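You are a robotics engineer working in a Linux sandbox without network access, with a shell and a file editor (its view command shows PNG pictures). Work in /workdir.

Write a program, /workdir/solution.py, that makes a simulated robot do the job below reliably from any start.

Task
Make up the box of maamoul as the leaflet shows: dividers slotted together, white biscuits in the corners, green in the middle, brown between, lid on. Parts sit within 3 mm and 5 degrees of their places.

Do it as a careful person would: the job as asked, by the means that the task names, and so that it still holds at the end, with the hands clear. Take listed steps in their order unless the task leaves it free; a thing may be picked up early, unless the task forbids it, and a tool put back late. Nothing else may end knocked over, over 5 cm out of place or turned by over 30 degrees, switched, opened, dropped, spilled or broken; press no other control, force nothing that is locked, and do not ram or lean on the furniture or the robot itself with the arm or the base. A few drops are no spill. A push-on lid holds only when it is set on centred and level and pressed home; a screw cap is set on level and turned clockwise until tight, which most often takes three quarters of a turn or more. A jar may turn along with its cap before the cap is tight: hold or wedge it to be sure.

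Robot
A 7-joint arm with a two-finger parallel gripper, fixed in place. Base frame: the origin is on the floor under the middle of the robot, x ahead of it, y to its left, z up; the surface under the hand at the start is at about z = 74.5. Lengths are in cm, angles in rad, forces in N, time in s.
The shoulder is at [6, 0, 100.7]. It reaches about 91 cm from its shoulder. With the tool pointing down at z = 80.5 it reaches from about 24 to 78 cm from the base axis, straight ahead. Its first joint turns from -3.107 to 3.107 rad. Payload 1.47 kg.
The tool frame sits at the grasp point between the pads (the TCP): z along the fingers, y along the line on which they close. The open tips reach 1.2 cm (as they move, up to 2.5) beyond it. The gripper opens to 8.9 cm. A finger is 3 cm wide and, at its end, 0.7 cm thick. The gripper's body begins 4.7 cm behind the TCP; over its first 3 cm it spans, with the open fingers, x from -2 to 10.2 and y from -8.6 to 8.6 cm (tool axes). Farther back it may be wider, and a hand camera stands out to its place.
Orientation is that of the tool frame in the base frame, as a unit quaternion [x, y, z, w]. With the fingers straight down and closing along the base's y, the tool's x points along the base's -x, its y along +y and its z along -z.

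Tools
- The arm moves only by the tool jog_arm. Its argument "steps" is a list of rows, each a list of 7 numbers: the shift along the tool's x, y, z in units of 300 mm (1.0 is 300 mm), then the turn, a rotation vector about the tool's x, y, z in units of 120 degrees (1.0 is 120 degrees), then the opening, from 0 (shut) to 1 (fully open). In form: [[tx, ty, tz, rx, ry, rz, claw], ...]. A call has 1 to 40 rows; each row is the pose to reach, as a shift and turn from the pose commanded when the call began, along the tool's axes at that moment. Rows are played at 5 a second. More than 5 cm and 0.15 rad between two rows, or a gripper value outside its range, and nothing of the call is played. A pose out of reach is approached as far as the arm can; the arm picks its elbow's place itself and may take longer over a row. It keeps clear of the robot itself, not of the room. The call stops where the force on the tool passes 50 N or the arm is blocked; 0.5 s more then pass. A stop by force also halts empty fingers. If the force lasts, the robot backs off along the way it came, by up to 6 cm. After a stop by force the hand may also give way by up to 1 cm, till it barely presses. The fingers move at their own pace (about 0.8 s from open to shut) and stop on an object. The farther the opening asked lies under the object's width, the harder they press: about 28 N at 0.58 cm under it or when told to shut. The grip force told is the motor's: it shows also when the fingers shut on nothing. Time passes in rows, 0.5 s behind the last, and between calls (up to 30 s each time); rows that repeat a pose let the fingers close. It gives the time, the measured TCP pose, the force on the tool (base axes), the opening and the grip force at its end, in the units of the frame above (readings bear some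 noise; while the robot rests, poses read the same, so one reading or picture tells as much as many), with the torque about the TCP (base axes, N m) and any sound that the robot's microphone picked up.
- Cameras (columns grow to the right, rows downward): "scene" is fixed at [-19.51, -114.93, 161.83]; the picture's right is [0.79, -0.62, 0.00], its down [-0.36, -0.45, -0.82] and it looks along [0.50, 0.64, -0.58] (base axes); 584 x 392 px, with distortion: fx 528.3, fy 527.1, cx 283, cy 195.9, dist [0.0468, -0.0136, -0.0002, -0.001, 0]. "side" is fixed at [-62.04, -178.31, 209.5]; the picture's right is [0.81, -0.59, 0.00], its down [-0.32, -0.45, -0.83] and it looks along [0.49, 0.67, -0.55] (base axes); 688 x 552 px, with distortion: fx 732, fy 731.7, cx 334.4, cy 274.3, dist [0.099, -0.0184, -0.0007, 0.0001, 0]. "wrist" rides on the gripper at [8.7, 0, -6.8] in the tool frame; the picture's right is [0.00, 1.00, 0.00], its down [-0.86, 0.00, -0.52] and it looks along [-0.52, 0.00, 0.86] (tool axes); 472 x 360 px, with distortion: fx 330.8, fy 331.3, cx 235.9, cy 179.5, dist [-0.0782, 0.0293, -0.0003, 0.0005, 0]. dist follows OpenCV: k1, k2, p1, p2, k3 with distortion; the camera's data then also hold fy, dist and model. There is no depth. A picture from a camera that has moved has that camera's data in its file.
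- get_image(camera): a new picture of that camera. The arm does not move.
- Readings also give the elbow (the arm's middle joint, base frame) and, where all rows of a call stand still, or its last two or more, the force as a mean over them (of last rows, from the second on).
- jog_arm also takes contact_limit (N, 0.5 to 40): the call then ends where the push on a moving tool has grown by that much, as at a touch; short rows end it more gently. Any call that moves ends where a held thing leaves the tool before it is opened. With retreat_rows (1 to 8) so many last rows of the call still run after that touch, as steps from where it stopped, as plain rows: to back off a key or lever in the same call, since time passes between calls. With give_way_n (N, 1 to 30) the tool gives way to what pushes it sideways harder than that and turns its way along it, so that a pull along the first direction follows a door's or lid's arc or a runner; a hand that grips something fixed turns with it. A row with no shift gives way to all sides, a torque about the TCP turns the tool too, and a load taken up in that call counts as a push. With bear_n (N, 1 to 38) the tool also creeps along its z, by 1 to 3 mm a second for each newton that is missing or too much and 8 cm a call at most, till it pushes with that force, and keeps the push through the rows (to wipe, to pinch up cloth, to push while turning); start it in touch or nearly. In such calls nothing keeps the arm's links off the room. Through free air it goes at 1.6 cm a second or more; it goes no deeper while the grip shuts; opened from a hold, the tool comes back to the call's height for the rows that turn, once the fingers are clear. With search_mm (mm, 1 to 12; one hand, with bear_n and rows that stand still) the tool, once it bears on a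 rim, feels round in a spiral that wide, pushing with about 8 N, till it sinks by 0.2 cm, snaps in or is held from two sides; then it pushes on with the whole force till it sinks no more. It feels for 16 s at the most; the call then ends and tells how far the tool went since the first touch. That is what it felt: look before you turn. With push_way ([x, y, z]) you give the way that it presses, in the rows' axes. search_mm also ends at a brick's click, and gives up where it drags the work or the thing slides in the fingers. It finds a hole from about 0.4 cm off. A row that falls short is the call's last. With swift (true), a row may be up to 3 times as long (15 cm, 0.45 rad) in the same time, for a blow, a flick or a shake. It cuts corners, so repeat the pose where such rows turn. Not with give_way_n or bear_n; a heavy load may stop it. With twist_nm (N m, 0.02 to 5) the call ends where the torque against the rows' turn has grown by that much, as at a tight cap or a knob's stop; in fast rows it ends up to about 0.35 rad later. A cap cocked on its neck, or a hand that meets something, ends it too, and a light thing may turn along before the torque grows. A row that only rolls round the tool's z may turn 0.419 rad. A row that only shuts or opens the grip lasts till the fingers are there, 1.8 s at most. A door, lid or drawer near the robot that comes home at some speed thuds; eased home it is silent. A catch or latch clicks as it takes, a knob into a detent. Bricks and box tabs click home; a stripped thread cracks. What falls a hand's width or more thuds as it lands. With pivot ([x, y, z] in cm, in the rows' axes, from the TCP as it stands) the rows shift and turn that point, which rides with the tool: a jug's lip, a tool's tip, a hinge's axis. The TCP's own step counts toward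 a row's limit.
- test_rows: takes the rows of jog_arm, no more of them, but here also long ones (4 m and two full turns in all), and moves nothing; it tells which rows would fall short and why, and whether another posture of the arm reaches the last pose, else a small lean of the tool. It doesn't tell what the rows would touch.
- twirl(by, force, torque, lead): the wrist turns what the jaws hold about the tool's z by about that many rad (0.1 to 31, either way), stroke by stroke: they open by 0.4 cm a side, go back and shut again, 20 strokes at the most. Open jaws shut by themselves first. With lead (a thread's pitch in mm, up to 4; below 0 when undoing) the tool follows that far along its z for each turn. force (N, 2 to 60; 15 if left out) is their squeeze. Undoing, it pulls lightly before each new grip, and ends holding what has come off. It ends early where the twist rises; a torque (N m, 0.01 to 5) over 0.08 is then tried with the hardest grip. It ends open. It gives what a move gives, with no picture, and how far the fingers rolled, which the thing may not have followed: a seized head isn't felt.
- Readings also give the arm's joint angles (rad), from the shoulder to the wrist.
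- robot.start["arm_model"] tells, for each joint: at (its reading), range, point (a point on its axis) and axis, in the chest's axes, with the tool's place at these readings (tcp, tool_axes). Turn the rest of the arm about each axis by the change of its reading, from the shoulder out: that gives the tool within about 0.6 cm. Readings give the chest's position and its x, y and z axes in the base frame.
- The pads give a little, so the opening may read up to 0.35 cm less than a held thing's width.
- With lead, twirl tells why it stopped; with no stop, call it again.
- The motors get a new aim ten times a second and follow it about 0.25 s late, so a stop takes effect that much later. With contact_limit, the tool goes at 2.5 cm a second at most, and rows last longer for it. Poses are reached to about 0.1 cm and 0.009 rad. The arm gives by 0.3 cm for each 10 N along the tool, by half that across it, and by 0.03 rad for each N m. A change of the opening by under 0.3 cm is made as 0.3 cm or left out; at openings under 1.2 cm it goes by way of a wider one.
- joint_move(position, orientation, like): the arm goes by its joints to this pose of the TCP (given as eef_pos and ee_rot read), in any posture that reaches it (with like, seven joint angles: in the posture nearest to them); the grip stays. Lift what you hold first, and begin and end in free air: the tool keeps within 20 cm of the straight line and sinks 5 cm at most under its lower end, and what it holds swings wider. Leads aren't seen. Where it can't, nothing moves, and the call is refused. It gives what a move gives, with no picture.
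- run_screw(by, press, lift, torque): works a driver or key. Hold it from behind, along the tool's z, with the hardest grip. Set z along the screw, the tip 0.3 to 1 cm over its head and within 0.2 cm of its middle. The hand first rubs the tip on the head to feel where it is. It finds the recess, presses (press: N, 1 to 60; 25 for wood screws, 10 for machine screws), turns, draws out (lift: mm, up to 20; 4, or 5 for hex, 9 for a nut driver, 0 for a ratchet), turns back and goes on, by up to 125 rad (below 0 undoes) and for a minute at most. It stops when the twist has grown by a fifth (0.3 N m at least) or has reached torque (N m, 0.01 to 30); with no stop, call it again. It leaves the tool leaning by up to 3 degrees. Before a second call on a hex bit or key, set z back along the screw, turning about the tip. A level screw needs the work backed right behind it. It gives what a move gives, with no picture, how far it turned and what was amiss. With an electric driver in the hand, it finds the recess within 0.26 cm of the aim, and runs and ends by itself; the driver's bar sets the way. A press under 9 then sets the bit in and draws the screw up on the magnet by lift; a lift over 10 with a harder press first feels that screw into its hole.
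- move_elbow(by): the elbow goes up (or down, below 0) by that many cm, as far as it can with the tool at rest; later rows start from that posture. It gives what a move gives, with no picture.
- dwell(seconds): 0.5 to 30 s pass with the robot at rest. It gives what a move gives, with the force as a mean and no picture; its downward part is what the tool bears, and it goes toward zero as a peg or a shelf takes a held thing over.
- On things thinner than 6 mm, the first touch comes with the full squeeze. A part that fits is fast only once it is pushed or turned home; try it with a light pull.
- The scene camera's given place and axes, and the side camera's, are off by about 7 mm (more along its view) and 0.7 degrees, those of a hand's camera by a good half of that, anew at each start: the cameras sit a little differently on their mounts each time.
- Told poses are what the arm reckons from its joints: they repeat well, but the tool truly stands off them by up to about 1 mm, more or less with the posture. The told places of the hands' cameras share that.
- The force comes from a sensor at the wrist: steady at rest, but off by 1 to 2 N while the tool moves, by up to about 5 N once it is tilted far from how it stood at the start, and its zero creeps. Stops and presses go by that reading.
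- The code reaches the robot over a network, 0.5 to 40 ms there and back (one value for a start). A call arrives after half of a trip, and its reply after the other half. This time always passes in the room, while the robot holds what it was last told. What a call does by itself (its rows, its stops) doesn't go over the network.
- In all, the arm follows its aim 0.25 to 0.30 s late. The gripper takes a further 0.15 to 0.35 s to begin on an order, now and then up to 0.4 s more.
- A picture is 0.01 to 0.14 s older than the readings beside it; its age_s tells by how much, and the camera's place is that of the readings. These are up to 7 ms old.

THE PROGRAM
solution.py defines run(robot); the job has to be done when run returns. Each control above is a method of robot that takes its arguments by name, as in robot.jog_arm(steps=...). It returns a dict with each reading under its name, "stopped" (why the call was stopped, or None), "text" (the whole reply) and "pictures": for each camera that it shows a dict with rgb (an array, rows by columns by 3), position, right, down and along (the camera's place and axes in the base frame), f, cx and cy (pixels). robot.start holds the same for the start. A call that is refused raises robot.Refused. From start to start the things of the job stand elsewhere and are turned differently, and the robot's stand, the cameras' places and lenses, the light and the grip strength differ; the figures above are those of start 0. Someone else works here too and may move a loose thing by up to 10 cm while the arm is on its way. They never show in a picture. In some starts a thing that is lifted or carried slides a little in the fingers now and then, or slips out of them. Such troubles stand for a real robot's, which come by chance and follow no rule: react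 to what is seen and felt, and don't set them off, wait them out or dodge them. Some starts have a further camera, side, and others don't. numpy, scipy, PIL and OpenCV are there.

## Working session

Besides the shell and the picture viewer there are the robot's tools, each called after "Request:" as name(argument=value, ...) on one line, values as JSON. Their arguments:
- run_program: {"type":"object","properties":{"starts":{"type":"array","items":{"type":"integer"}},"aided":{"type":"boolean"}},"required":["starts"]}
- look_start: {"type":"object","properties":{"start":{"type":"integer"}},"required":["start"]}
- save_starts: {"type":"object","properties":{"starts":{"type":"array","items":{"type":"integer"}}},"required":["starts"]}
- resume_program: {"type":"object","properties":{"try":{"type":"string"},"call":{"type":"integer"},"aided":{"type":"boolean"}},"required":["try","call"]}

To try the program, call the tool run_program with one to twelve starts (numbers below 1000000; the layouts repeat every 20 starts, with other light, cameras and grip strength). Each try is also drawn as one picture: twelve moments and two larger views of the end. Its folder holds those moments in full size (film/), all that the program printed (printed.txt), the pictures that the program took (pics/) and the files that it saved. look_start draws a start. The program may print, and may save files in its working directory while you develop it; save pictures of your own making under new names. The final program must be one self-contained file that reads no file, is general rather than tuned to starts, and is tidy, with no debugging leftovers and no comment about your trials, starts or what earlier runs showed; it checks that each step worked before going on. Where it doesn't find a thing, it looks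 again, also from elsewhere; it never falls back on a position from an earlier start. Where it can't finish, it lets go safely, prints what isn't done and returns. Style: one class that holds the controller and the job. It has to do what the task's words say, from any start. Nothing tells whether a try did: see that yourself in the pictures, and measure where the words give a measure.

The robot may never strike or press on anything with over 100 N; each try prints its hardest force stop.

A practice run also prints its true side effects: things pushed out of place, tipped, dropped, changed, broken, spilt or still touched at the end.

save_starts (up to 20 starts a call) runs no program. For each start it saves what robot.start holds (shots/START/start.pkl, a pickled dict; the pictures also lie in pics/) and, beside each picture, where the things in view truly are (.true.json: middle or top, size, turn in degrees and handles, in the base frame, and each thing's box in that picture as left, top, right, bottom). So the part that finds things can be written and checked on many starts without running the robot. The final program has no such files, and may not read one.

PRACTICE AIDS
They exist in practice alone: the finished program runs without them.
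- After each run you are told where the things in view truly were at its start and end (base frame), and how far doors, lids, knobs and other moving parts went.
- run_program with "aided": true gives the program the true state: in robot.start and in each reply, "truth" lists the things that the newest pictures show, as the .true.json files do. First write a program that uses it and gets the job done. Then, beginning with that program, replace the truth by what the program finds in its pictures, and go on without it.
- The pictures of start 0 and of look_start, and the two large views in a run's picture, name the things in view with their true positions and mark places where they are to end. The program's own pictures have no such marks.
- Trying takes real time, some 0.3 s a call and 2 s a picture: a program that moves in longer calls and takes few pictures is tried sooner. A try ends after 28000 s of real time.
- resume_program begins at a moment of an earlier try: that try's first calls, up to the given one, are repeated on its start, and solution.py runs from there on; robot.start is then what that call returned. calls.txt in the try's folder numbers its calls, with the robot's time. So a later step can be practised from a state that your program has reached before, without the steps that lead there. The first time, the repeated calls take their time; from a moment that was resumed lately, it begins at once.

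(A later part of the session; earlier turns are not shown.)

View /workdir/v/wrist0.png

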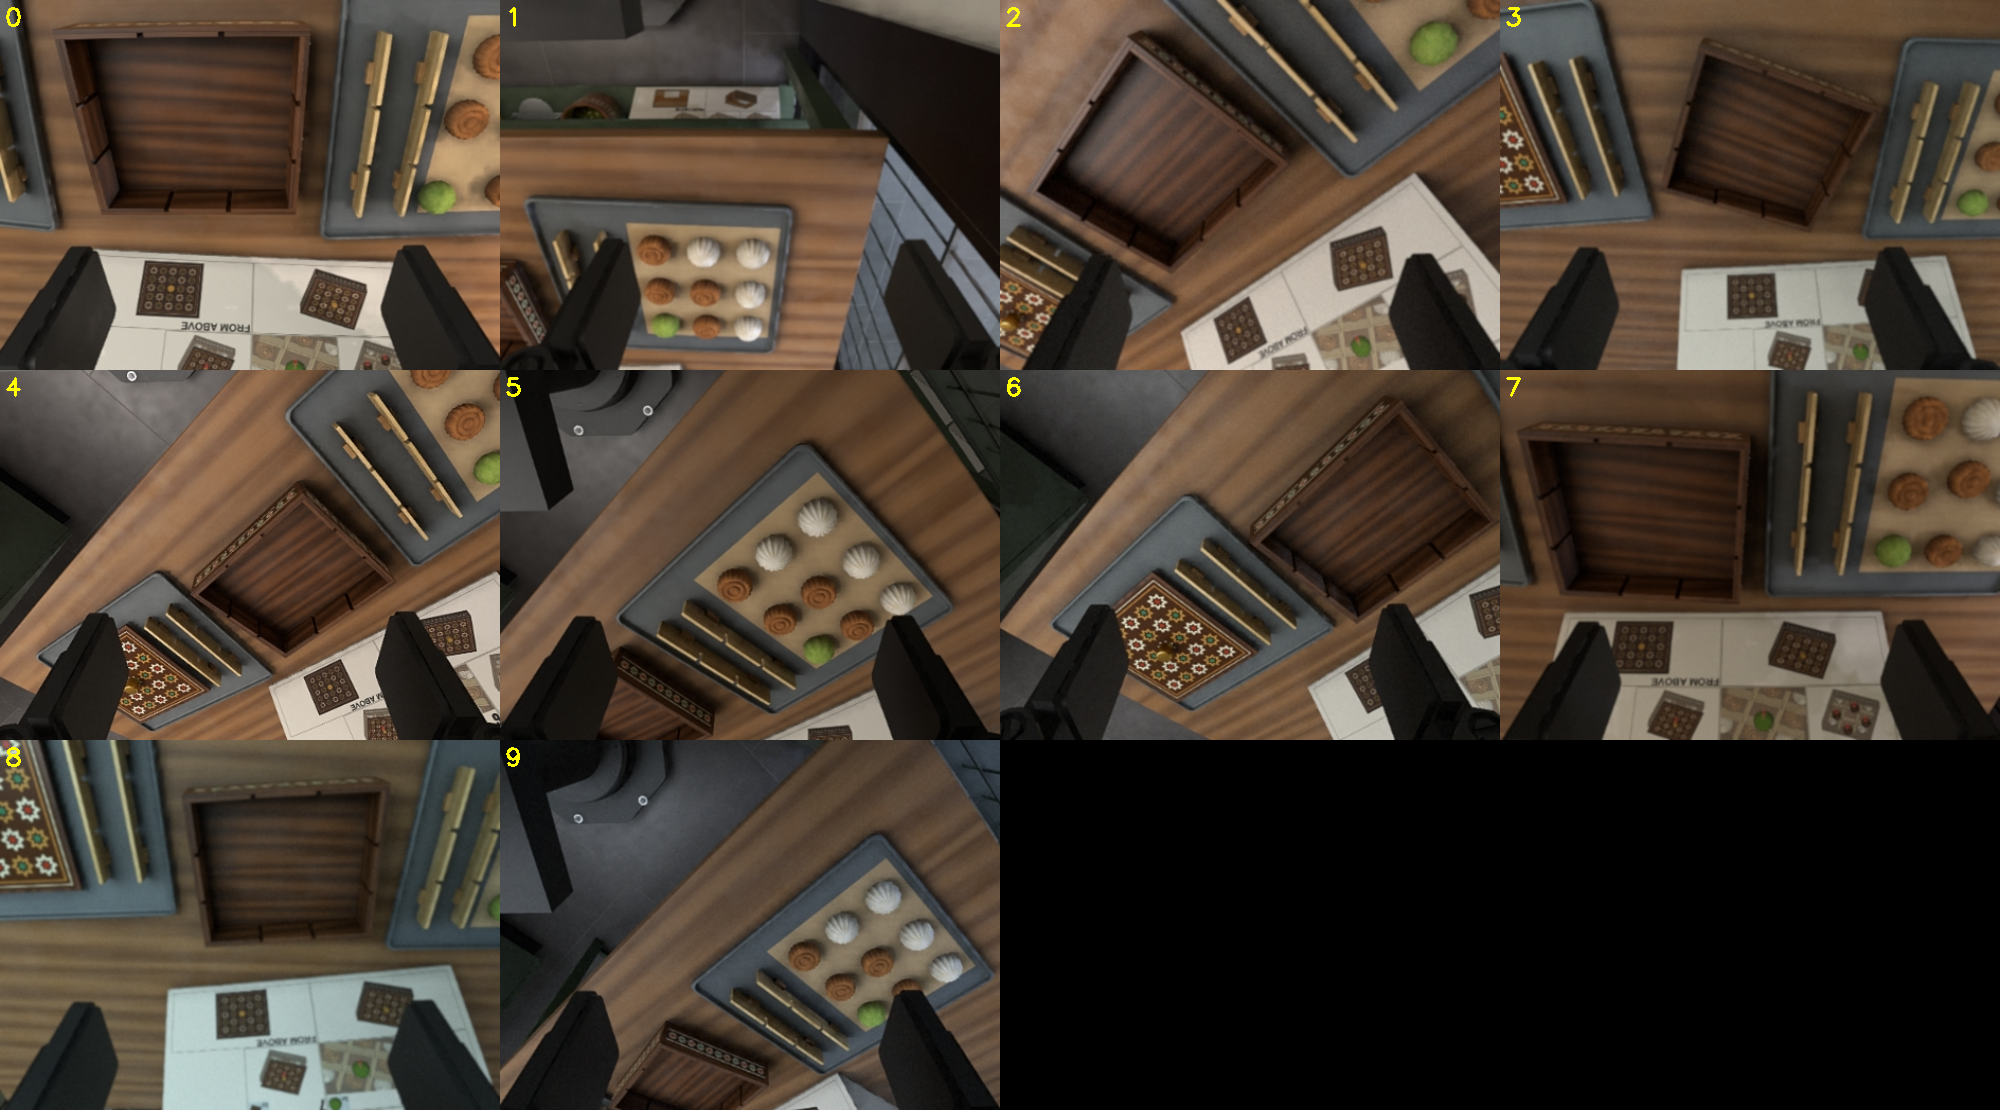

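View /workdir/v/scene0.png

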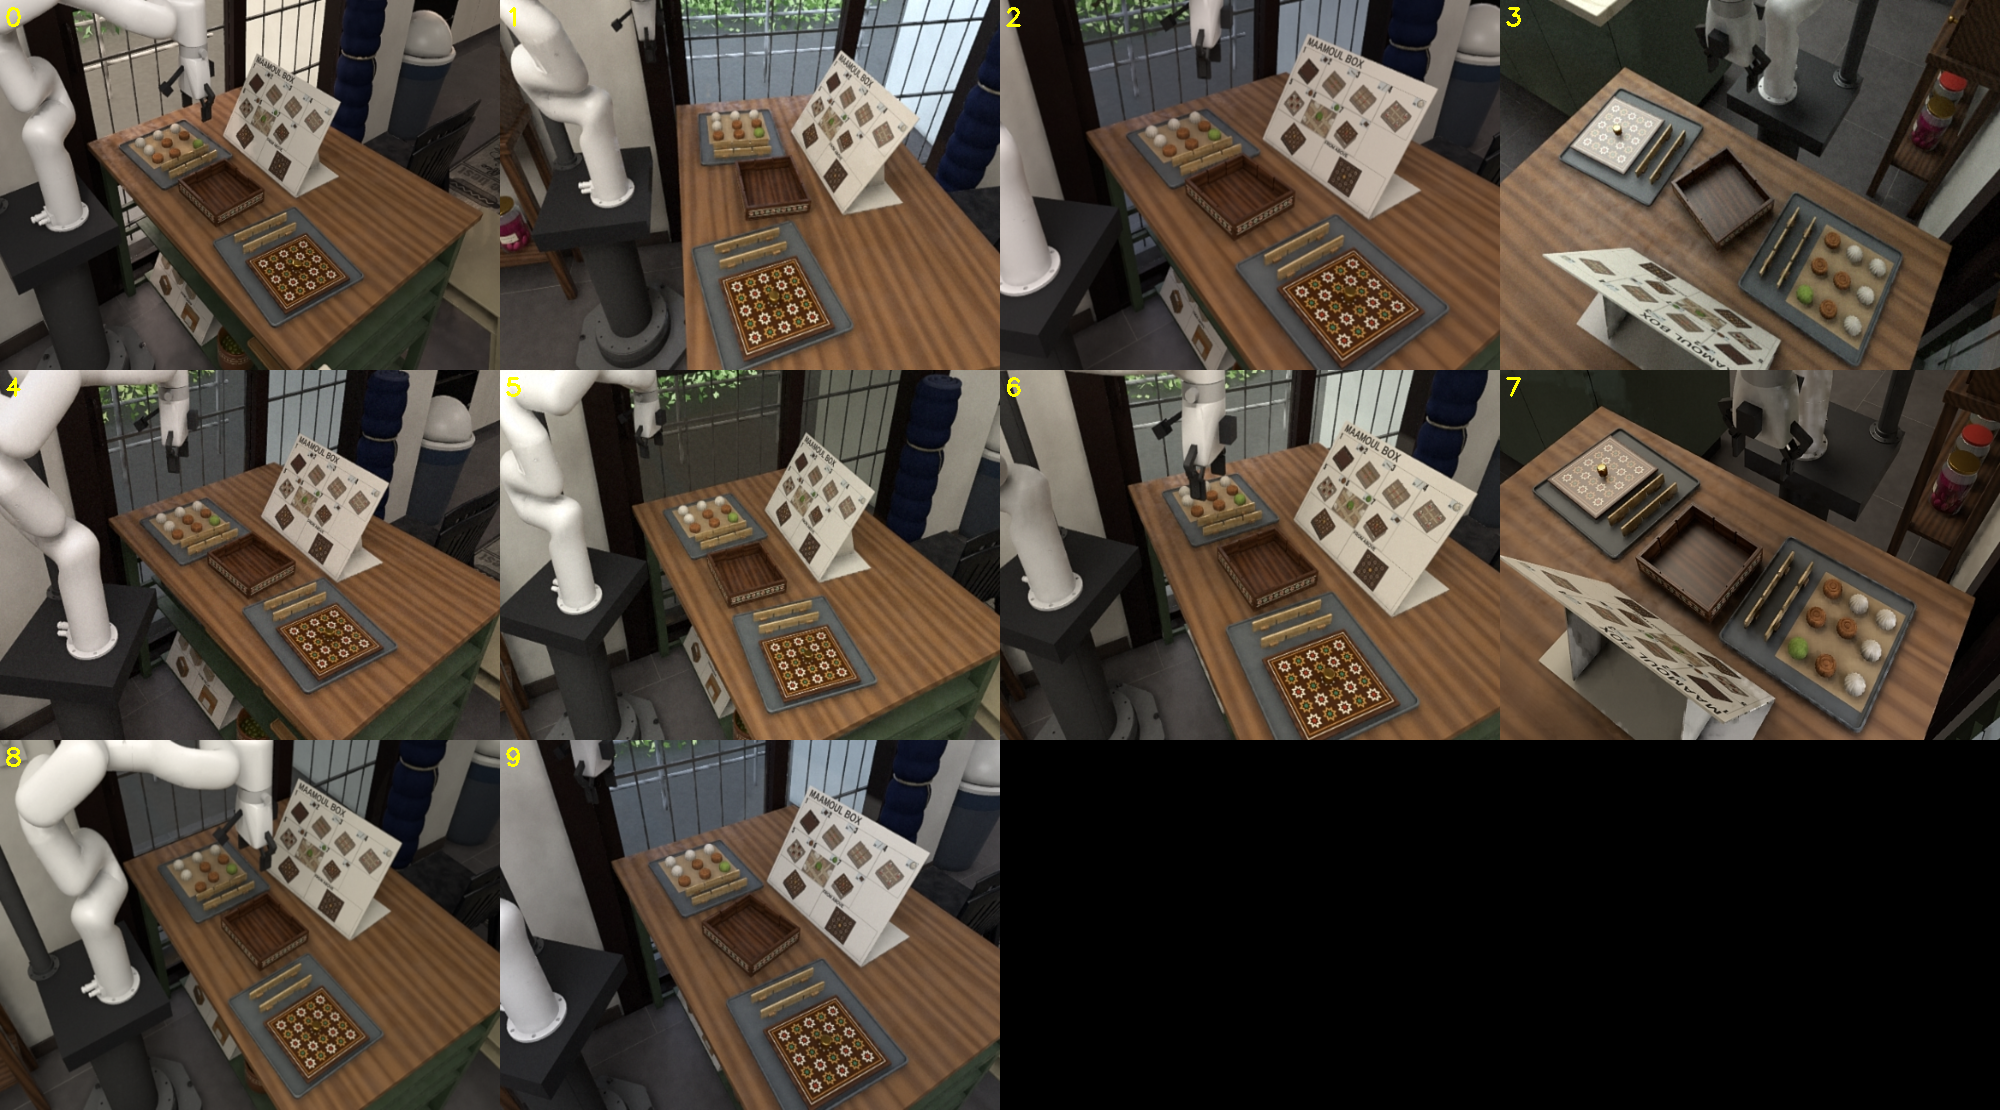

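```bash
cd /workdir && python3 - <<'E'
import json,pickle
for s in range(16,20):
    d=pickle.load(open(f'shots/{s}/start.pkl','rb'))
    t=json.load(open(f'shots/{s}/pics/000_scene.true.json'))
    print('---',s,d['eef_pos'])
    for th in t['things']:
        if 'maamoul' in th['name'] and 'tray' not in th['name'] and 'pist' not in th['name']: continue
        print('   ',{k:v for k,v in th.items() if k not in ('box','tilt','foot_top_z')})
names=set()
import glob
for f in glob.glob('shots/*/pics/*.true.json'):
    for th in json.load(open(f))['things']: names.add((th['name'],tuple(th.get('size',()))))
print(names)
E
```

```text
--- 16 [24.72, 30.72, 109.85]
    {'name': 'inlaid box', 'centre': [49.5, -11.2, 76.8], 'size': [20.4, 18.6, 4.6], 'yaw': -83.0}
    {'name': 'long divider', 'centre': [49.5, 10.2, 76.3], 'size': [19.5, 0.4, 2.6], 'yaw': 0.0}
    {'name': 'short divider', 'centre': [45.9, -28.9, 76.3], 'size': [17.7, 0.4, 2.6], 'yaw': 2.0}
    {'name': 'long divider', 'centre': [49.5, 5.4, 76.3], 'size': [19.5, 0.4, 2.6], 'yaw': 0.0}
    {'name': 'short divider', 'centre': [46.1, -33.5, 76.3], 'size': [17.7, 0.4, 2.6], 'yaw': 2.0}
    {'name': 'pistachio maamoul', 'centre': [57.0, 16.4, 76.1], 'size': [4.0, 4.0, 2.2], 'yaw': -90.0}
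    {'name': 'inlaid box lid', 'centre': [46.6, -46.1, 76.6], 'size': [20.4, 18.6, 3.3], 'yaw': 2.0}
    {'name': 'balcony door left sash', 'centre': [63.9, 49.1, 110.7], 'handles': [[28.7, 44.7, 105.0]], 'moves': 'slides', 'axis': [1.0, 0.0, 0.0], 'now': 0.0, 'shut_open': [0.0, 60.0]}
--- 17 [49.65, 1.53, 102.98]
    {'name': 'inlaid box', 'centre': [50.7, -21.9, 76.8], 'size': [20.4, 18.6, 4.6], 'yaw': -88.0}
    {'name': 'long divider', 'centre': [49.5, 0.2, 76.3], 'size': [19.5, 0.4, 2.6], 'yaw': 0.0}
    {'name': 'short divider', 'centre': [48.4, -41.1, 76.3], 'size': [17.7, 0.4, 2.6], 'yaw': -4.0}
    {'name': 'long divider', 'centre': [49.5, -4.6, 76.3], 'size': [19.5, 0.4, 2.6], 'yaw': 0.0}
    {'name': 'short divider', 'centre': [48.1, -45.7, 76.3], 'size': [17.7, 0.4, 2.6], 'yaw': -4.0}
    {'name': 'pistachio maamoul', 'centre': [57.0, 6.4, 76.1], 'size': [4.0, 4.0, 2.2], 'yaw': -90.0}
    {'name': 'inlaid box lid', 'centre': [47.2, -58.3, 76.6], 'size': [20.4, 18.6, 3.3], 'yaw': -4.0}
    {'name': 'maamoul tray', 'centre': [49.5, 7.2, 75.1], 'size': [31.0, 29.0, 1.3], 'yaw': -90.0}
--- 18 [39.89, 34.98, 103.73]
    {'name': 'inlaid box', 'centre': [47.6, 5.1, 76.8], 'size': [20.4, 18.6, 4.6], 'yaw': -83.0}
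    {'name': 'long divider', 'centre': [48.4, 30.4, 76.3], 'size': [19.5, 0.4, 2.6], 'yaw': -2.0}
    {'name': 'short divider', 'centre': [49.0, -13.0, 76.3], 'size': [17.7, 0.4, 2.6], 'yaw': 1.0}
    {'name': 'long divider', 'centre': [48.3, 25.6, 76.3], 'size': [19.5, 0.4, 2.6], 'yaw': -2.0}
    {'name': 'short divider', 'centre': [49.1, -17.6, 76.3], 'size': [17.7, 0.4, 2.6], 'yaw': 1.0}
    {'name': 'pistachio maamoul', 'centre': [56.1, 36.4, 76.1], 'size': [4.0, 4.0, 2.2], 'yaw': -92.0}
    {'name': 'inlaid box lid', 'centre': [49.3, -30.2, 76.6], 'size': [20.4, 18.6, 3.3], 'yaw': 1.0}
    {'name': 'maamoul tray', 'centre': [48.6, 37.4, 75.1], 'size': [31.0, 29.0, 1.3], 'yaw': -92.0}
--- 19 [43.84, -14.91, 101.14]
    {'name': 'inlaid box', 'centre': [54.5, -18.3, 76.8], 'size': [20.4, 18.6, 4.6], 'yaw': -92.0}
    {'name': 'long divider', 'centre': [49.5, 5.2, 76.3], 'size': [19.5, 0.4, 2.6], 'yaw': 0.0}
    {'name': 'short divider', 'centre': [45.6, -34.4, 76.3], 'size': [17.7, 0.4, 2.6], 'yaw': -3.0}
    {'name': 'long divider', 'centre': [49.5, 0.4, 76.3], 'size': [19.5, 0.4, 2.6], 'yaw': 0.0}
    {'name': 'short divider', 'centre': [45.4, -39.0, 76.3], 'size': [17.7, 0.4, 2.6], 'yaw': -3.0}
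    {'name': 'pistachio maamoul', 'centre': [57.0, 11.4, 76.1], 'size': [4.0, 4.0, 2.2], 'yaw': -90.0}
    {'name': 'inlaid box lid', 'centre': [44.9, -51.6, 76.6], 'size': [20.4, 18.6, 3.3], 'yaw': -3.0}
    {'name': 'maamoul tray', 'centre': [49.5, 12.2, 75.1], 'size': [31.0, 29.0, 1.3], 'yaw': -90.0}
{('inlaid box', (20.4, 18.6, 4.6)), ('short divider', (17.7, 0.4, 2.6)), ('date maamoul', (4.0, 4.0, 2.0)), ('long divider', (19.5, 0.4, 2.6)), ('divider tray', (31.0, 29.0, 1.3)), ('balcony door left sash', ()), ('maamoul tray', (31.0, 29.0, 1.3)), ('pistachio maamoul', (4.0, 4.0, 2.2)), ('inlaid box lid', (20.4, 18.6, 3.3)), ('walnut maamoul', (4.0, 4.0, 2.6))}
```

View /workdir/v/scene1.png

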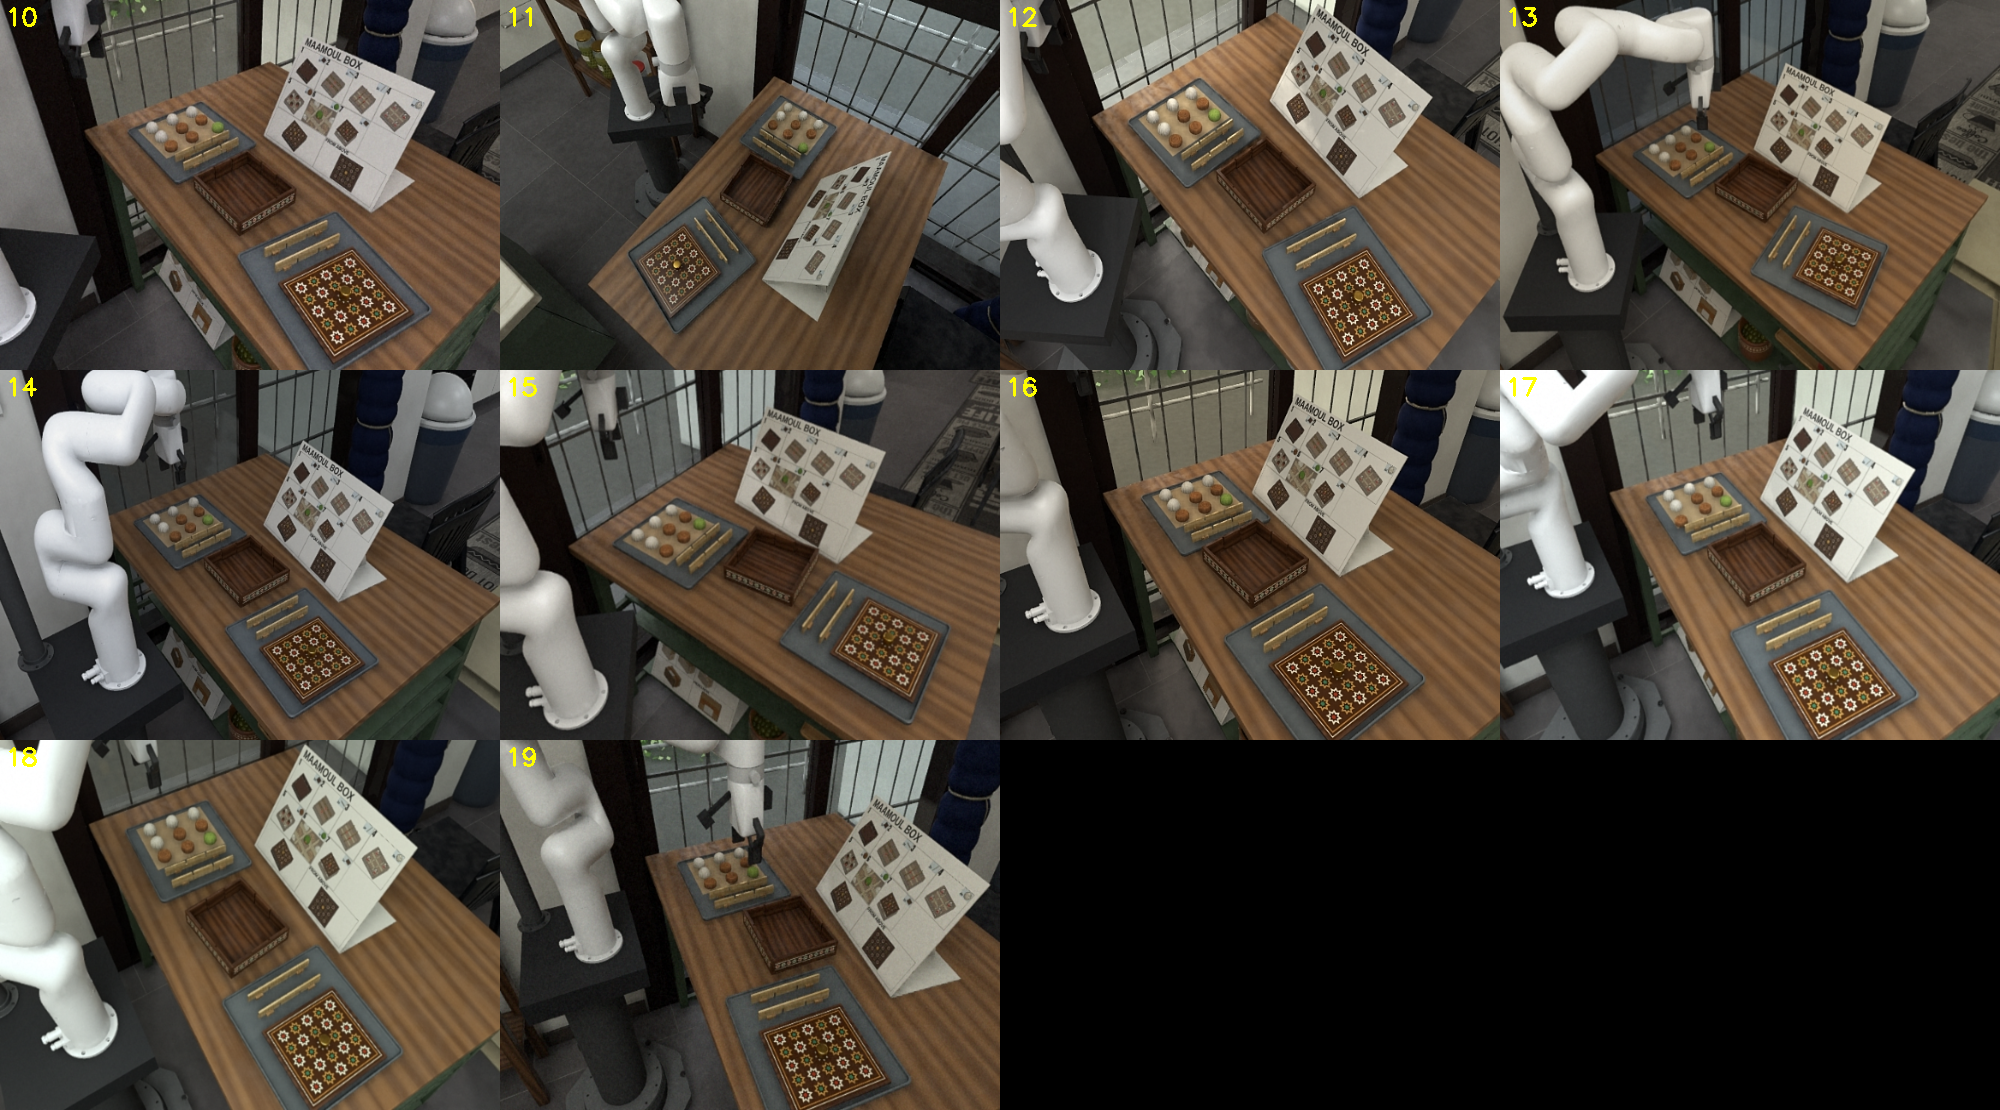

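View /workdir/v/wrist1.png

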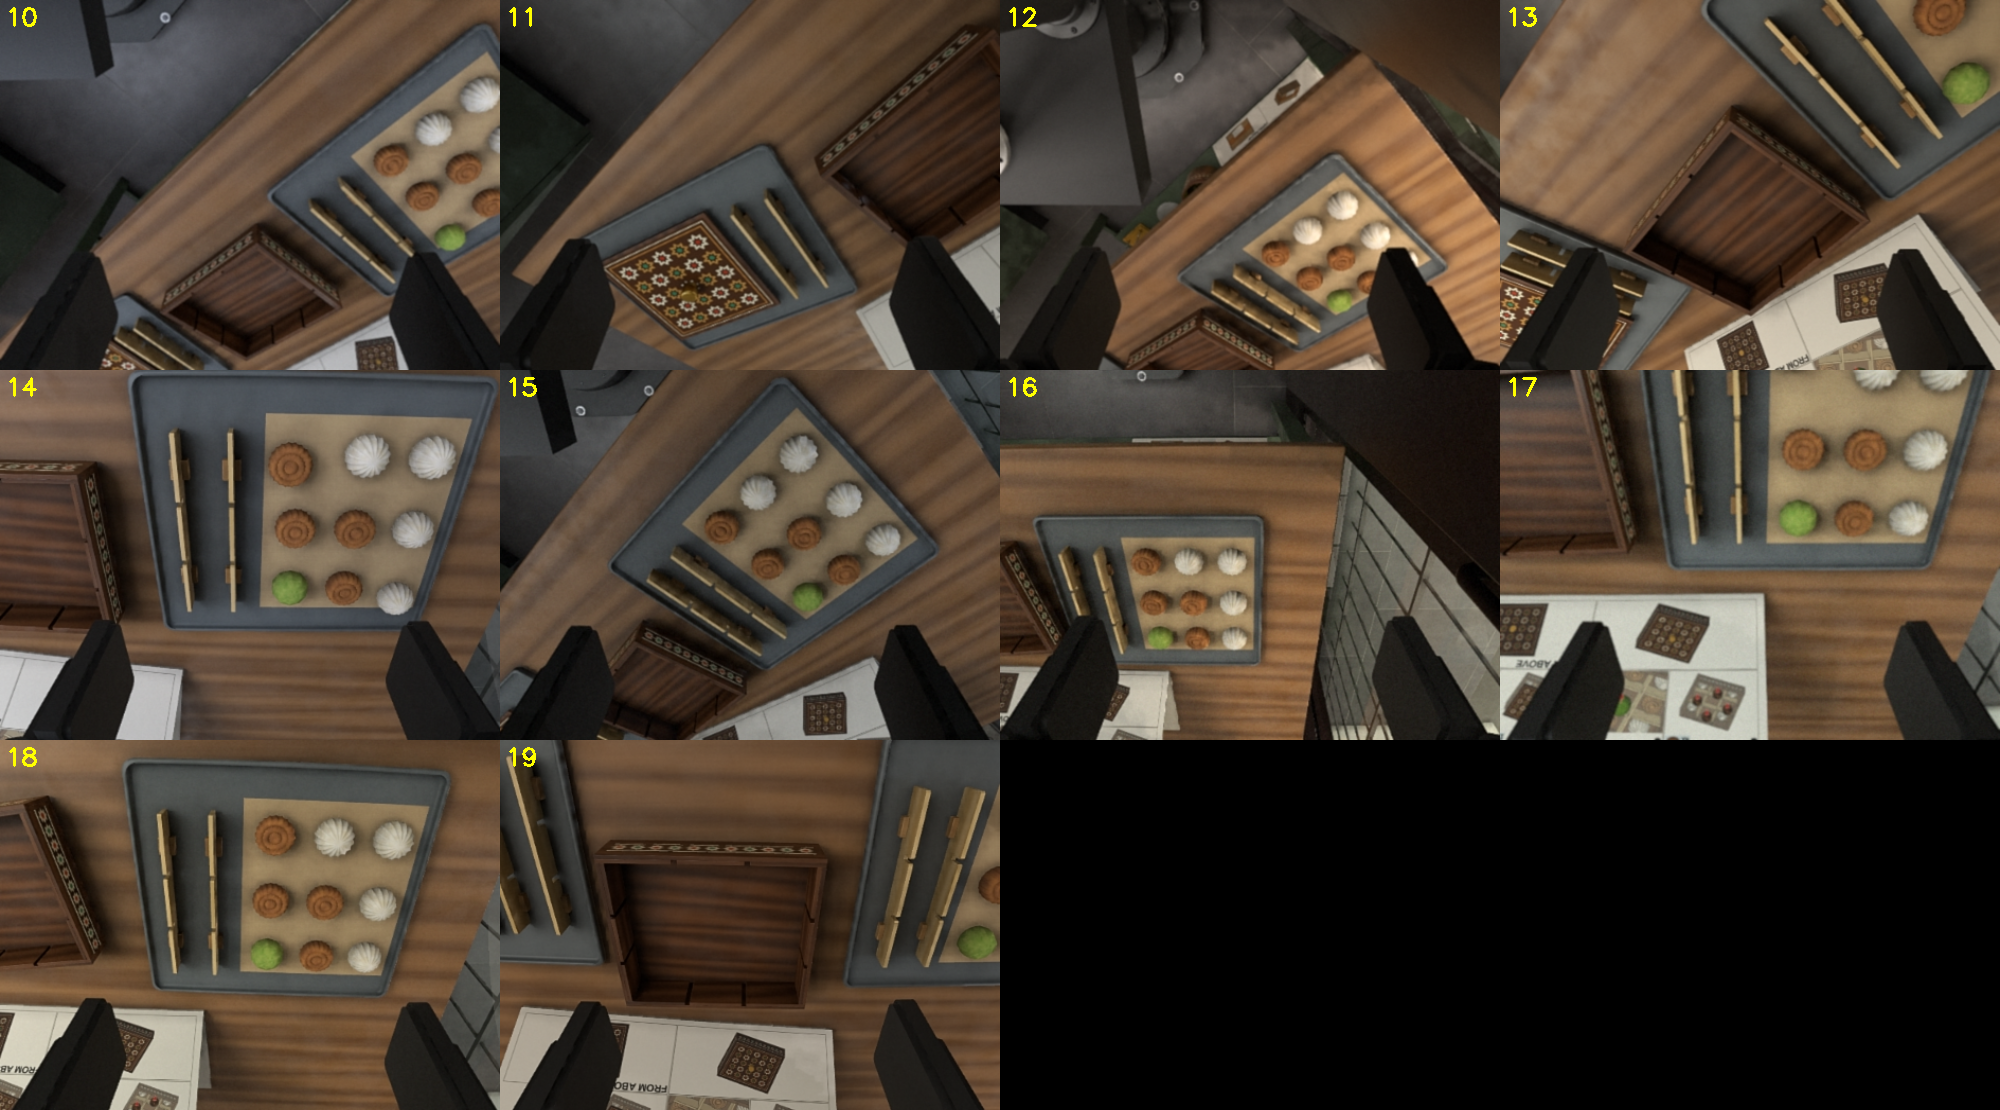

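```bash
cd /workdir && mkdir -p dev && cat > dev/base.py <<'E'
import numpy as np, pickle, cv2, time
from scipy.spatial.transform import Rotation as Rot

def down(yaw, pitch=0.0):
    """yaw 0: tool x = -X. pitch>0 leans tool so that camera looks more steeply down"""
    R = np.array([[-1,0,0],[0,1,0],[0,0,-1.0]])
    return Rot.from_euler('z', yaw).as_matrix() @ Rot.from_euler('y', pitch).as_matrix() @ R

class Arm:
    def __init__(s, robot):
        s.r = robot; s.last = robot.start; s.claw = min(1.0, robot.start['opening']/8.88); s.log = []
        s.p, s.R = s.meas()
    def meas(s):
        return np.array(s.last['eef_pos'], float), Rot.from_quat(s.last['ee_rot']).as_matrix()
    def rows(s, p, R, step=4.0, rstep=0.14):
        d = s.R.T @ (np.array(p) - s.p); rv = Rot.from_matrix(s.R.T @ R).as_rotvec()
        n = int(max(1, np.ceil(np.linalg.norm(d)/step), np.ceil(np.linalg.norm(rv)/rstep)))
        return [list(d*k/n/30) + list(rv*k/n/np.radians(120)) + [s.claw] for k in range(1, n+1)]
    def go(s, p, R=None, step=4.0, hold=0, **kw):
        R = s.R if R is None else R
        rows = s.rows(p, R, step)
        rows += [rows[-1]]*hold
        s.last = s.r.jog_arm(steps=[[float(x) for x in r] for r in rows], **kw)
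        if s.last['stopped']:
            print('STOP', s.last['text']); s.p, s.R = s.meas()
        else:
            s.p, s.R = np.array(p, float), R
        mp, mR = s.meas()
        print('go t=%.1f'%s.last['time'], np.round(p,2), 'err', np.round(mp-p,3), np.round(Rot.from_matrix(mR@R.T).as_rotvec(),4), 'F', s.last['force'], 'T', s.last['wrist_torque'],'op', s.last['opening'], s.last['finger_force'], list(s.last.get('pictures') or []))
        return s.last
    def grip(s, w, n=1):
        s.claw = w/8.9
        s.last = s.r.jog_arm(steps=[[0,0,0,0,0,0,float(s.claw)]]*n)
        print('grip t=%.1f'%s.last['time'], w, s.last['opening'], s.last['finger_force'], s.last['force'], s.last['eef_pos'], s.last['stopped'])
    def pic(s, tag, cam='wrist'):
        r = s.r.get_image(camera=cam)
        s.log.append((tag, r)); pickle.dump(s.log, open('log.pkl','wb'))
        return r
    def cam_at(s, target, dist, R):
        """TCP so that the camera looks at target from dist"""
        along = R @ np.array([-0.518,0,0.855])
        return np.array(target) - along*dist - R @ np.array([8.7,0,-6.8])
E
cat > dev/e1.py <<'E'
def run(robot):
    a = Arm(robot)
    T = {}
    for t in robot.start['truth']: T.setdefault(t['name'], []).append(t)
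    print(robot.start['truth'])
    box = np.array(T['inlaid box'][0]['centre'])
    r = a.pic('first'); print(r['text'], r.keys())
    R = down(0, np.radians(-25))
    r = a.go(a.cam_at([72,-22,88], 36, R), R); print(r['text'], r.keys()); a.pic('leaf')
    for y in (-12,-30):
        for z,x in ((96,76),(87,71)):
            a.go(a.cam_at([x,y,z], 21, R), R); a.pic('leaf')
    R = down(0, np.radians(31))
    a.go([45,-22,100], down(0))
    a.go(a.cam_at(box, 25, R), R); a.pic('boxtop')
    a.go(a.cam_at(box+[-8,0,2], 16, R), R); a.pic('boxnear')
    R = down(0)
    a.go(a.cam_at(box+[8,0,0], 18, R), R); a.pic('boxfar')
    for t in T['long divider'][:1]+T['short divider'][:1]:
        c = np.array(t['centre'])
        R = down(np.radians(90 if 'long' in t['name'] else -90))
        a.go(a.cam_at(c, 22, R), R); a.pic(t['name'])
        R = down(np.radians(90 if 'long' in t['name'] else -90), np.radians(-20))
        a.go(a.cam_at(c, 22, R), R); a.pic(t['name'])
        a.go([45,-22,95], down(0))
    c = np.array(T['inlaid box lid'][0]['centre'])
    R = down(np.radians(-8), np.radians(10))
    a.go(a.cam_at(c, 24, R), R); a.pic('lid')
    R = down(np.radians(-50), np.radians(-25))
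    a.go(a.cam_at(c, 20, R), R); a.pic('lid')
    a.go([45,-22,95], down(0))
    R = down(0, np.radians(-25))
    a.go(a.cam_at([42,10,76], 20, R), R); a.pic('bisc')
    R = down(0, np.radians(31))
    a.go(a.cam_at([48,12,76], 22, R), R); a.pic('bisc')
    a.go([45,-22,95], down(0))
    for w in (6,5,4,3,2,1,0):
        a.grip(w); a.pic('grip%g'%w)
E
cat dev/base.py dev/e1.py > solution.py
```

```text
(no output)
```

Request:
run_program(starts=[0], aided=true)

```text
start 0: the program ran to its end; ended at 53 s after 52 calls; force stops 0; side effects: none; picture: runs/002_start0/film.png
truly, at the start (base frame, cm): inlaid box middle [47.3, -21.8, 76.8], turned -90.0 degrees; long divider middle [48.4, 0.3, 76.3], turned 1.0 degrees; short divider middle [47.1, -41.5, 76.3], turned -8.0 degrees; long divider middle [48.5, -4.5, 76.3], turned 1.0 degrees; short divider middle [46.5, -46.0, 76.3], turned -8.0 degrees; walnut maamoul middle [40.6, 18.4, 76.3], turned -89.0 degrees; walnut maamoul middle [40.7, 12.4, 76.3], turned -52.0 degrees; walnut maamoul middle [48.1, 18.5, 76.3], turned -15.0 degrees; walnut maamoul middle [55.6, 18.6, 76.3], turned 22.0 degrees; date maamoul middle [40.8, 6.4, 76.0], turned -89.0 degrees; date maamoul middle [48.2, 12.5, 76.0], turned -52.0 degrees; date maamoul middle [47.0, 5.3, 76.0], turned -123.0 degrees; date maamoul middle [55.7, 12.6, 76.0], turned 22.0 degrees; pistachio maamoul middle [56.7, 4.8, 76.1], turned -99.0 degrees; inlaid box lid middle [44.8, -58.5, 76.6], turned -8.0 degrees; maamoul tray middle [48.3, 7.3, 75.1], turned -89.0 degrees
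truly, at the end (base frame, cm): inlaid box middle [47.3, -21.8, 76.8], turned -90.0 degrees; long divider middle [48.4, 0.3, 76.3], turned 1.0 degrees; short divider middle [47.1, -41.5, 76.3], turned -8.0 degrees; long divider middle [48.5, -4.5, 76.3], turned 1.0 degrees; short divider middle [46.5, -46.0, 76.3], turned -8.0 degrees; walnut maamoul middle [40.6, 18.4, 76.3], turned -89.0 degrees; walnut maamoul middle [40.7, 12.4, 76.3], turned -52.0 degrees; walnut maamoul middle [48.1, 18.5, 76.3], turned -15.0 degrees; walnut maamoul middle [55.6, 18.6, 76.3], turned 22.0 degrees; date maamoul middle [40.8, 6.4, 76.0], turned -89.0 degrees; date maamoul middle [48.2, 12.5, 76.0], turned -52.0 degrees; date maamoul middle [47.0, 5.3, 76.0], turned -123.0 degrees; date maamoul middle [55.7, 12.6, 76.0], turned 22.0 degrees; pistachio maamoul middle [56.7, 4.8, 76.1], turned -99.0 degrees; inlaid box lid middle [44.8, -58.5, 76.6], turned -8.0 degrees; maamoul box leaflet middle [76.2, -16.6, 87.8], turned -94.0 degrees
2] T [-0.02, -0.03, -0.02] op 8.88 0.1 []
go t=33.4 [ 43.52 -58.32  90.76] err [2.71 6.35 0.03] [ 0.1171 -0.0223  0.2054] F [0.2, -0.2, 0.1] T [0.02, 0.03, -0.01] op 8.88 0.0 []
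go t=35.6 [ 41.03 -54.01  85.23] err [1.895 6.343 0.537] [ 0.1119 -0.0254  0.1969] F [-0.2, 0.4, 0.3] T [-0.04, 0.0, -0.02] op 8.88 0.1 []
go t=38.0 [ 45 -22  95] err [-4.67  5.19  4.16] [ 0.1103 -0.0241  0.1985] F [0.4, -0.2, -0.4] T [0.04, 0.06, 0.01] op 8.88 0.0 []
STOP time: 40.2
eef_pos: [35.74, -8.81, 97.05]
ee_rot: [-0.092, 0.99, 0.064, 0.081]
force: [-0.1, 0.1, -0.3]
wrist_torque: [0.0, -0.02, -0.02]
opening: 8.88
finger_force: 0.0
joint angles: [1.229, 1.421, -2.267, 2.494, 1.087, 1.95, 1.602]
elbow: [19.31, 25.49, 108.41]
joints allow a turn about the tool's z of: [1.571, -5.411]
the upper arm leant on something, up to 47 N
chest position: [0.02, 0.0, 100.7]
chest axes: [[1.0, 0.0, 0.0], [0.0, 1.0, 0.0], [0.0, 0.0, 1.0]]
stops so far: 1
stopped in row 5: the arm was blocked (upper arm on something outside); the commanded pose is now the measured one
go t=40.2 [36.14 10.   84.63] err [ -0.403 -18.81   12.417] [0.0856 0.2719 0.2085] F [-0.1, 0.1, -0.3] T [0.0, -0.02, -0.02] op 8.88 0.0 []
STOP time: 42.1
eef_pos: [37.47, -8.05, 96.17]
ee_rot: [-0.081, 0.994, 0.059, 0.048]
force: [0.3, 0.0, 0.1]
wrist_torque: [-0.01, 0.05, -0.01]
opening: 8.88
finger_force: 0.1
joint angles: [1.225, 1.44, -2.201, 2.435, 1.107, 1.953, 1.681]
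elbow: [19.69, 25.5, 107.61]
joints allow a turn about the tool's z of: [1.571, -5.585]
the upper arm leant on something, up to 21 N
chest position: [0.02, 0.0, 100.7]
chest axes: [[1.0, 0.0, 0.0], [0.0, 1.0, 0.0], [0.0, 0.0, 1.0]]
stops so far: 2
stopped in row 3: the arm was blocked; the commanded pose is now the measured one
go t=42.1 [51.87 12.   87.68] err [-14.405 -20.05    8.487] [ 0.1599 -0.6354  0.1269] F [0.3, 0.0, 0.1] T [-0.01, 0.05, -0.01] op 8.88 0.1 []
go t=43.7 [ 45 -22  95] err [-0.04 -0.07  0.01] [-0.002 -0.002  0.002] F [0.3, 0.4, 0.3] T [-0.06, 0.06, -0.01] op 8.88 0.1 []
grip t=45.1 6 6.0 0.1 [0.2, -0.1, 0.1] [44.96, -22.05, 95.01] None
grip t=46.3 5 4.99 0.1 [0.2, 0.2, -0.2] [44.96, -22.05, 95.01] None
grip t=47.6 4 4.01 0.2 [0.4, 0.1, 0.1] [44.96, -22.05, 95.01] None
grip t=48.9 3 3.0 0.0 [0.2, 0.2, -0.1] [44.96, -22.05, 95.01] None
grip t=50.1 2 1.99 0.1 [0.2, -0.1, 0.0] [44.96, -22.05, 95.01] None
grip t=51.4 1 1.01 0.1 [0.3, 0.2, -0.2] [44.96, -22.05, 95.01] None
grip t=52.6 0 0.0 22.3 [0.1, 0.3, 0.1] [44.96, -22.05, 95.01] None
```

```bash
cd /workdir && ls runs/002_start0 runs/002_start0/* | head -120; cut -c1-260 runs/002_start0/printed.txt | head -70; cat runs/002_start0/calls.txt | cut -c1-200 | head -60
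```

```text
runs/002_start0/calls.txt
runs/002_start0/film.png
runs/002_start0/log.pkl
runs/002_start0/printed.txt
runs/002_start0/solution.py

runs/002_start0:
calls.txt
film
film.png
log.pkl
pics
printed.txt
solution.py

runs/002_start0/film:
00_0s.png
01_6s.png
02_12s.png
03_12s.png
04_18s.png
05_26s.png
06_31s.png
07_38s.png
08_44s.png
09_44s.png
10_49s.png
11_53s.png

runs/002_start0/pics:
000_scene.json
000_scene.png
000_side.json
000_side.png
000_wrist.json
000_wrist.png
001_wrist.json
001_wrist.png
003_wrist.json
003_wrist.png
005_wrist.json
005_wrist.png
007_wrist.json
007_wrist.png
010_wrist.json
010_wrist.png
012_wrist.json
012_wrist.png
015_wrist.json
015_wrist.png
018_wrist.json
018_wrist.png
020_wrist.json
020_wrist.png
022_wrist.json
022_wrist.png
025_wrist.json
025_wrist.png
029_wrist.json
029_wrist.png
031_wrist.json
031_wrist.png
035_wrist.json
035_wrist.png
037_wrist.json
037_wrist.png
041_wrist.json
041_wrist.png
043_wrist.json
043_wrist.png
047_wrist.json
047_wrist.png
049_wrist.json
049_wrist.png
051_wrist.json
051_wrist.png
054_wrist.json
054_wrist.png
056_wrist.json
056_wrist.png
058_wrist.json
058_wrist.png
060_wrist.json
060_wrist.png
[{'name': 'inlaid box', 'centre': [47.3, -21.8, 76.8], 'size': [20.4, 18.6, 4.6], 'yaw': -90.0, 'tilt': 0, 'foot_top_z': [74.5, 79.1]}, {'name': 'long divider', 'centre': [48.4, 0.3, 76.3], 'size': [19.5, 0.4, 2.6], 'yaw': 1.0, 'tilt': 0, 'foot_top_z': [75.0, 
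taken dict_keys(['stopped', 'text', 'taken', 'truth', 'pictures'])
go t=1.5 [ 52.85 -22.   105.53] err [ 0.02  -0.02   0.071] [0.002  0.0051 0.0004] F [-0.5, 0.3, 1.0] T [-0.05, -0.01, -0.03] op 8.88 0.1 []
time: 1.5
eef_pos: [52.87, -22.02, 105.6]
ee_rot: [0.0, 0.977, 0.001, 0.214]
force: [-0.5, 0.3, 1.0]
wrist_torque: [-0.05, -0.01, -0.03]
opening: 8.88
finger_force: 0.1
joint angles: [-0.73, -0.15, 0.206, 2.08, 0.323, 0.853, 2.452]
elbow: [7.21, 0.28, 130.41]
joints allow a turn about the tool's z of: [0.524, -5.585]
chest position: [0.02, 0.0, 100.7]
chest axes: [[1.0, 0.0, 0.0], [0.0, 1.0, 0.0], [0.0, 0.0, 1.0]] dict_keys(['stopped', 'text', 'time', 'eef_pos', 'ee_rot', 'force', 'wrist_torque', 'opening', 'finger_force', 'joint angles', 'elbow', "joints allow a turn about the tool's z of", 'chest position
go t=3.1 [ 69.31 -12.   105.19] err [ 0.068  0.07  -0.009] [0.     0.0051 0.    ] F [-0.4, 0.2, 0.9] T [-0.03, -0.01, -0.02] op 8.88 0.1 []
go t=4.5 [ 64.31 -12.    96.19] err [-0.052  0.01  -0.059] [0.     0.0031 0.    ] F [0.2, 0.4, 0.5] T [-0.06, 0.07, -0.03] op 8.88 0.1 []
go t=6.4 [ 69.31 -30.   105.19] err [-0.022 -0.06  -0.019] [0.0015 0.0031 0.0024] F [-0.6, 0.1, 0.7] T [-0.04, -0.03, -0.03] op 8.88 0.1 []
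go t=7.7 [ 64.31 -30.    96.19] err [-0.022  0.01   0.021] [0.     0.0007 0.    ] F [-0.1, 0.6, 0.8] T [-0.07, 0.05, -0.04] op 8.88 0.0 []
go t=9.5 [ 45 -22 100] err [-0.1   0.02 -0.02] [-0.002 -0.006 -0.006] F [-0.3, 0.2, 0.2] T [-0.02, -0.03, -0.02] op 8.88 0.1 []
go t=11.1 [ 51.16 -21.8   91.48] err [-0.024  0.04  -0.032] [0.0025 0.0037 0.0014] F [0.5, 0.7, -0.4] T [-0.09, 0.09, 0.06] op 8.88 0.0 []
go t=12.3 [ 43.2  -21.8   84.49] err [-0.057  0.01   0.015] [ 0.0025 -0.0007  0.0014] F [-0.4, 0.4, -0.3] T [-0.05, -0.02, 0.01] op 8.88 0.2 []
go t=13.8 [ 54.68 -21.8   85.39] err [ 0.034 -0.01   0.08 ] [-0.002  0.002  0.002] F [0.1, 0.3, 0.5] T [-0.05, 0.01, -0.01] op 8.88 0.0 []
go t=16.8 [48.4  -2.4  88.31] err [-0.07   0.026  0.02 ] [0.     0.     0.0014] F [0.5, 0.0, 0.4] T [0.01, 0.07, -0.01] op 8.88 0.0 []
go t=18.2 [48.4  -6.34 86.66] err [0.    0.001 0.006] [-0.0023 -0.0025 -0.0019] F [-0.5, 0.0, 0.1] T [0.01, -0.07, -0.05] op 8.88 0.0 []
go t=21.2 [ 45 -22  95] err [-0.03 -0.06 -0.05] [ 0.004 -0.002  0.   ] F [0.1, 0.5, 0.2] T [-0.07, 0.02, -0.02] op 8.88 0.1 []
go t=25.7 [ 47.1  -38.8   88.31] err [-0.32   1.774  0.71 ] [0.0028 0.     0.1742] F [-0.1, 0.0, 0.4] T [0.01, -0.01, -0.01] op 8.88 0.0 []
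go t=27.8 [ 47.1  -34.86  86.66] err [-0.68   0.519  1.206] [0.1168 0.0098 0.1781] F [0.5, 0.2, -0.1] T [-0.05, 0.07, -0.03] op 8.88 0.1 []
go t=30.9 [ 45 -22  95] err [-2.76 -1.03  2.71] [0.1143 0.006  0.1804] F [-0.3, 0.2, -0.2] T [-0.02, -0.03, -0.02] op 8.88 0.1 []
go t=33.4 [ 43.52 -58.32  90.76] err [2.71 6.35 0.03] [ 0.1171 -0.0223  0.2054] F [0.2, -0.2, 0.1] T [0.02, 0.03, -0.01] op 8.88 0.0 []
go t=35.6 [ 41.03 -54.01  85.23] err [1.895 6.343 0.537] [ 0.1119 -0.0254  0.1969] F [-0.2, 0.4, 0.3] T [-0.04, 0.0, -0.02] op 8.88 0.1 []
go t=38.0 [ 45 -22  95] err [-4.67  5.19  4.16] [ 0.1103 -0.0241  0.1985] F [0.4, -0.2, -0.4] T [0.04, 0.06, 0.01] op 8.88 0.0 []
STOP time: 40.2
eef_pos: [35.74, -8.81, 97.05]
ee_rot: [-0.092, 0.99, 0.064, 0.081]
force: [-0.1, 0.1, -0.3]
wrist_torque: [0.0, -0.02, -0.02]
opening: 8.88
finger_force: 0.0
joint angles: [1.229, 1.421, -2.267, 2.494, 1.087, 1.95, 1.602]
elbow: [19.31, 25.49, 108.41]
joints allow a turn about the tool's z of: [1.571, -5.411]
the upper arm leant on something, up to 47 N
chest position: [0.02, 0.0, 100.7]
chest axes: [[1.0, 0.0, 0.0], [0.0, 1.0, 0.0], [0.0, 0.0, 1.0]]
stops so far: 1
stopped in row 5: the arm was blocked (upper arm on something outside); the commanded pose is now the measured one
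go t=40.2 [36.14 10.   84.63] err [ -0.403 -18.81   12.417] [0.0856 0.2719 0.2085] F [-0.1, 0.1, -0.3] T [0.0, -0.02, -0.02] op 8.88 0.0 []
STOP time: 42.1
eef_pos: [37.47, -8.05, 96.17]
ee_rot: [-0.081, 0.994, 0.059, 0.048]
force: [0.3, 0.0, 0.1]
wrist_torque: [-0.01, 0.05, -0.01]
opening: 8.88
finger_force: 0.1
joint angles: [1.225, 1.44, -2.201, 2.435, 1.107, 1.953, 1.681]
elbow: [19.69, 25.5, 107.61]
joints allow a turn about the tool's z of: [1.571, -5.585]
the upper arm leant on something, up to 21 N
chest position: [0.02, 0.0, 100.7]
chest axes: [[1.0, 0.0, 0.0], [0.0, 1.0, 0.0], [0.0, 0.0, 1.0]]
stops so far: 2
stopped in row 3: the arm was blocked; the commanded pose is now the measured one
go t=42.1 [51.87 12.   87.68] err [-14.405 -20.05    8.487] [ 0.1599 -0.6354  0.1269] F [0.3, 0.0, 0.1] T [-0.01, 0.05, -0.01] op 8.88 0.1 []
go t=43.7 [ 45 -22  95] err [-0.04 -0.07  0.01] [-0.002 -0.002  0.002] F [0.3, 0.4, 0.3] T [-0.06, 0.06, -0.01] op 8.88 0.1 []
grip t=45.1 6 6.0 0.1 [0.2, -0.1, 0.1] [44.96, -22.05, 95.01] None
grip t=46.3 5 4.99 0.1 [0.2, 0.2, -0.2] [44.96, -22.05, 95.01] None
grip t=47.6 4 4.01 0.2 [0.4, 0.1, 0.1] [44.96, -22.05, 95.01] None
grip t=48.9 3 3.0 0.0 [0.2, 0.2, -0.1] [44.96, -22.05, 95.01] None
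grip t=50.1 2 1.99 0.1 [0.2, -0.1, 0.0] [44.96, -22.05, 95.01] None
1 0.1 s get_image
2 1.5 s jog_arm
3 1.5 s get_image
4 3.1 s jog_arm
5 3.2 s get_image
6 4.5 s jog_arm
7 4.6 s get_image
8 6.4 s jog_arm
9 6.4 s get_image
10 7.7 s jog_arm
11 7.7 s get_image
12 9.5 s jog_arm
13 11.1 s jog_arm
14 11.1 s get_image
15 12.3 s jog_arm
16 12.3 s get_image
17 13.8 s jog_arm
18 13.8 s get_image
19 16.8 s jog_arm
20 16.9 s get_image
21 18.2 s jog_arm
22 18.2 s get_image
23 21.2 s jog_arm
24 25.7 s jog_arm
25 25.8 s get_image
26 27.8 s jog_arm
27 27.8 s get_image
28 30.9 s jog_arm
29 33.4 s jog_arm
30 33.4 s get_image
31 35.6 s jog_arm
32 35.6 s get_image
33 38.0 s jog_arm
34 40.2 s jog_arm
35 40.3 s get_image
36 42.1 s jog_arm
37 42.1 s get_image
38 43.7 s jog_arm
39 45.1 s jog_arm
40 45.1 s get_image
41 46.3 s jog_arm
42 46.4 s get_image
43 47.6 s jog_arm
44 47.6 s get_image
45 48.9 s jog_arm
46 48.9 s get_image
47 50.1 s jog_arm
48 50.2 s get_image
49 51.4 s jog_arm
50 51.4 s get_image
51 52.6 s jog_arm
52 52.7 s get_image
```

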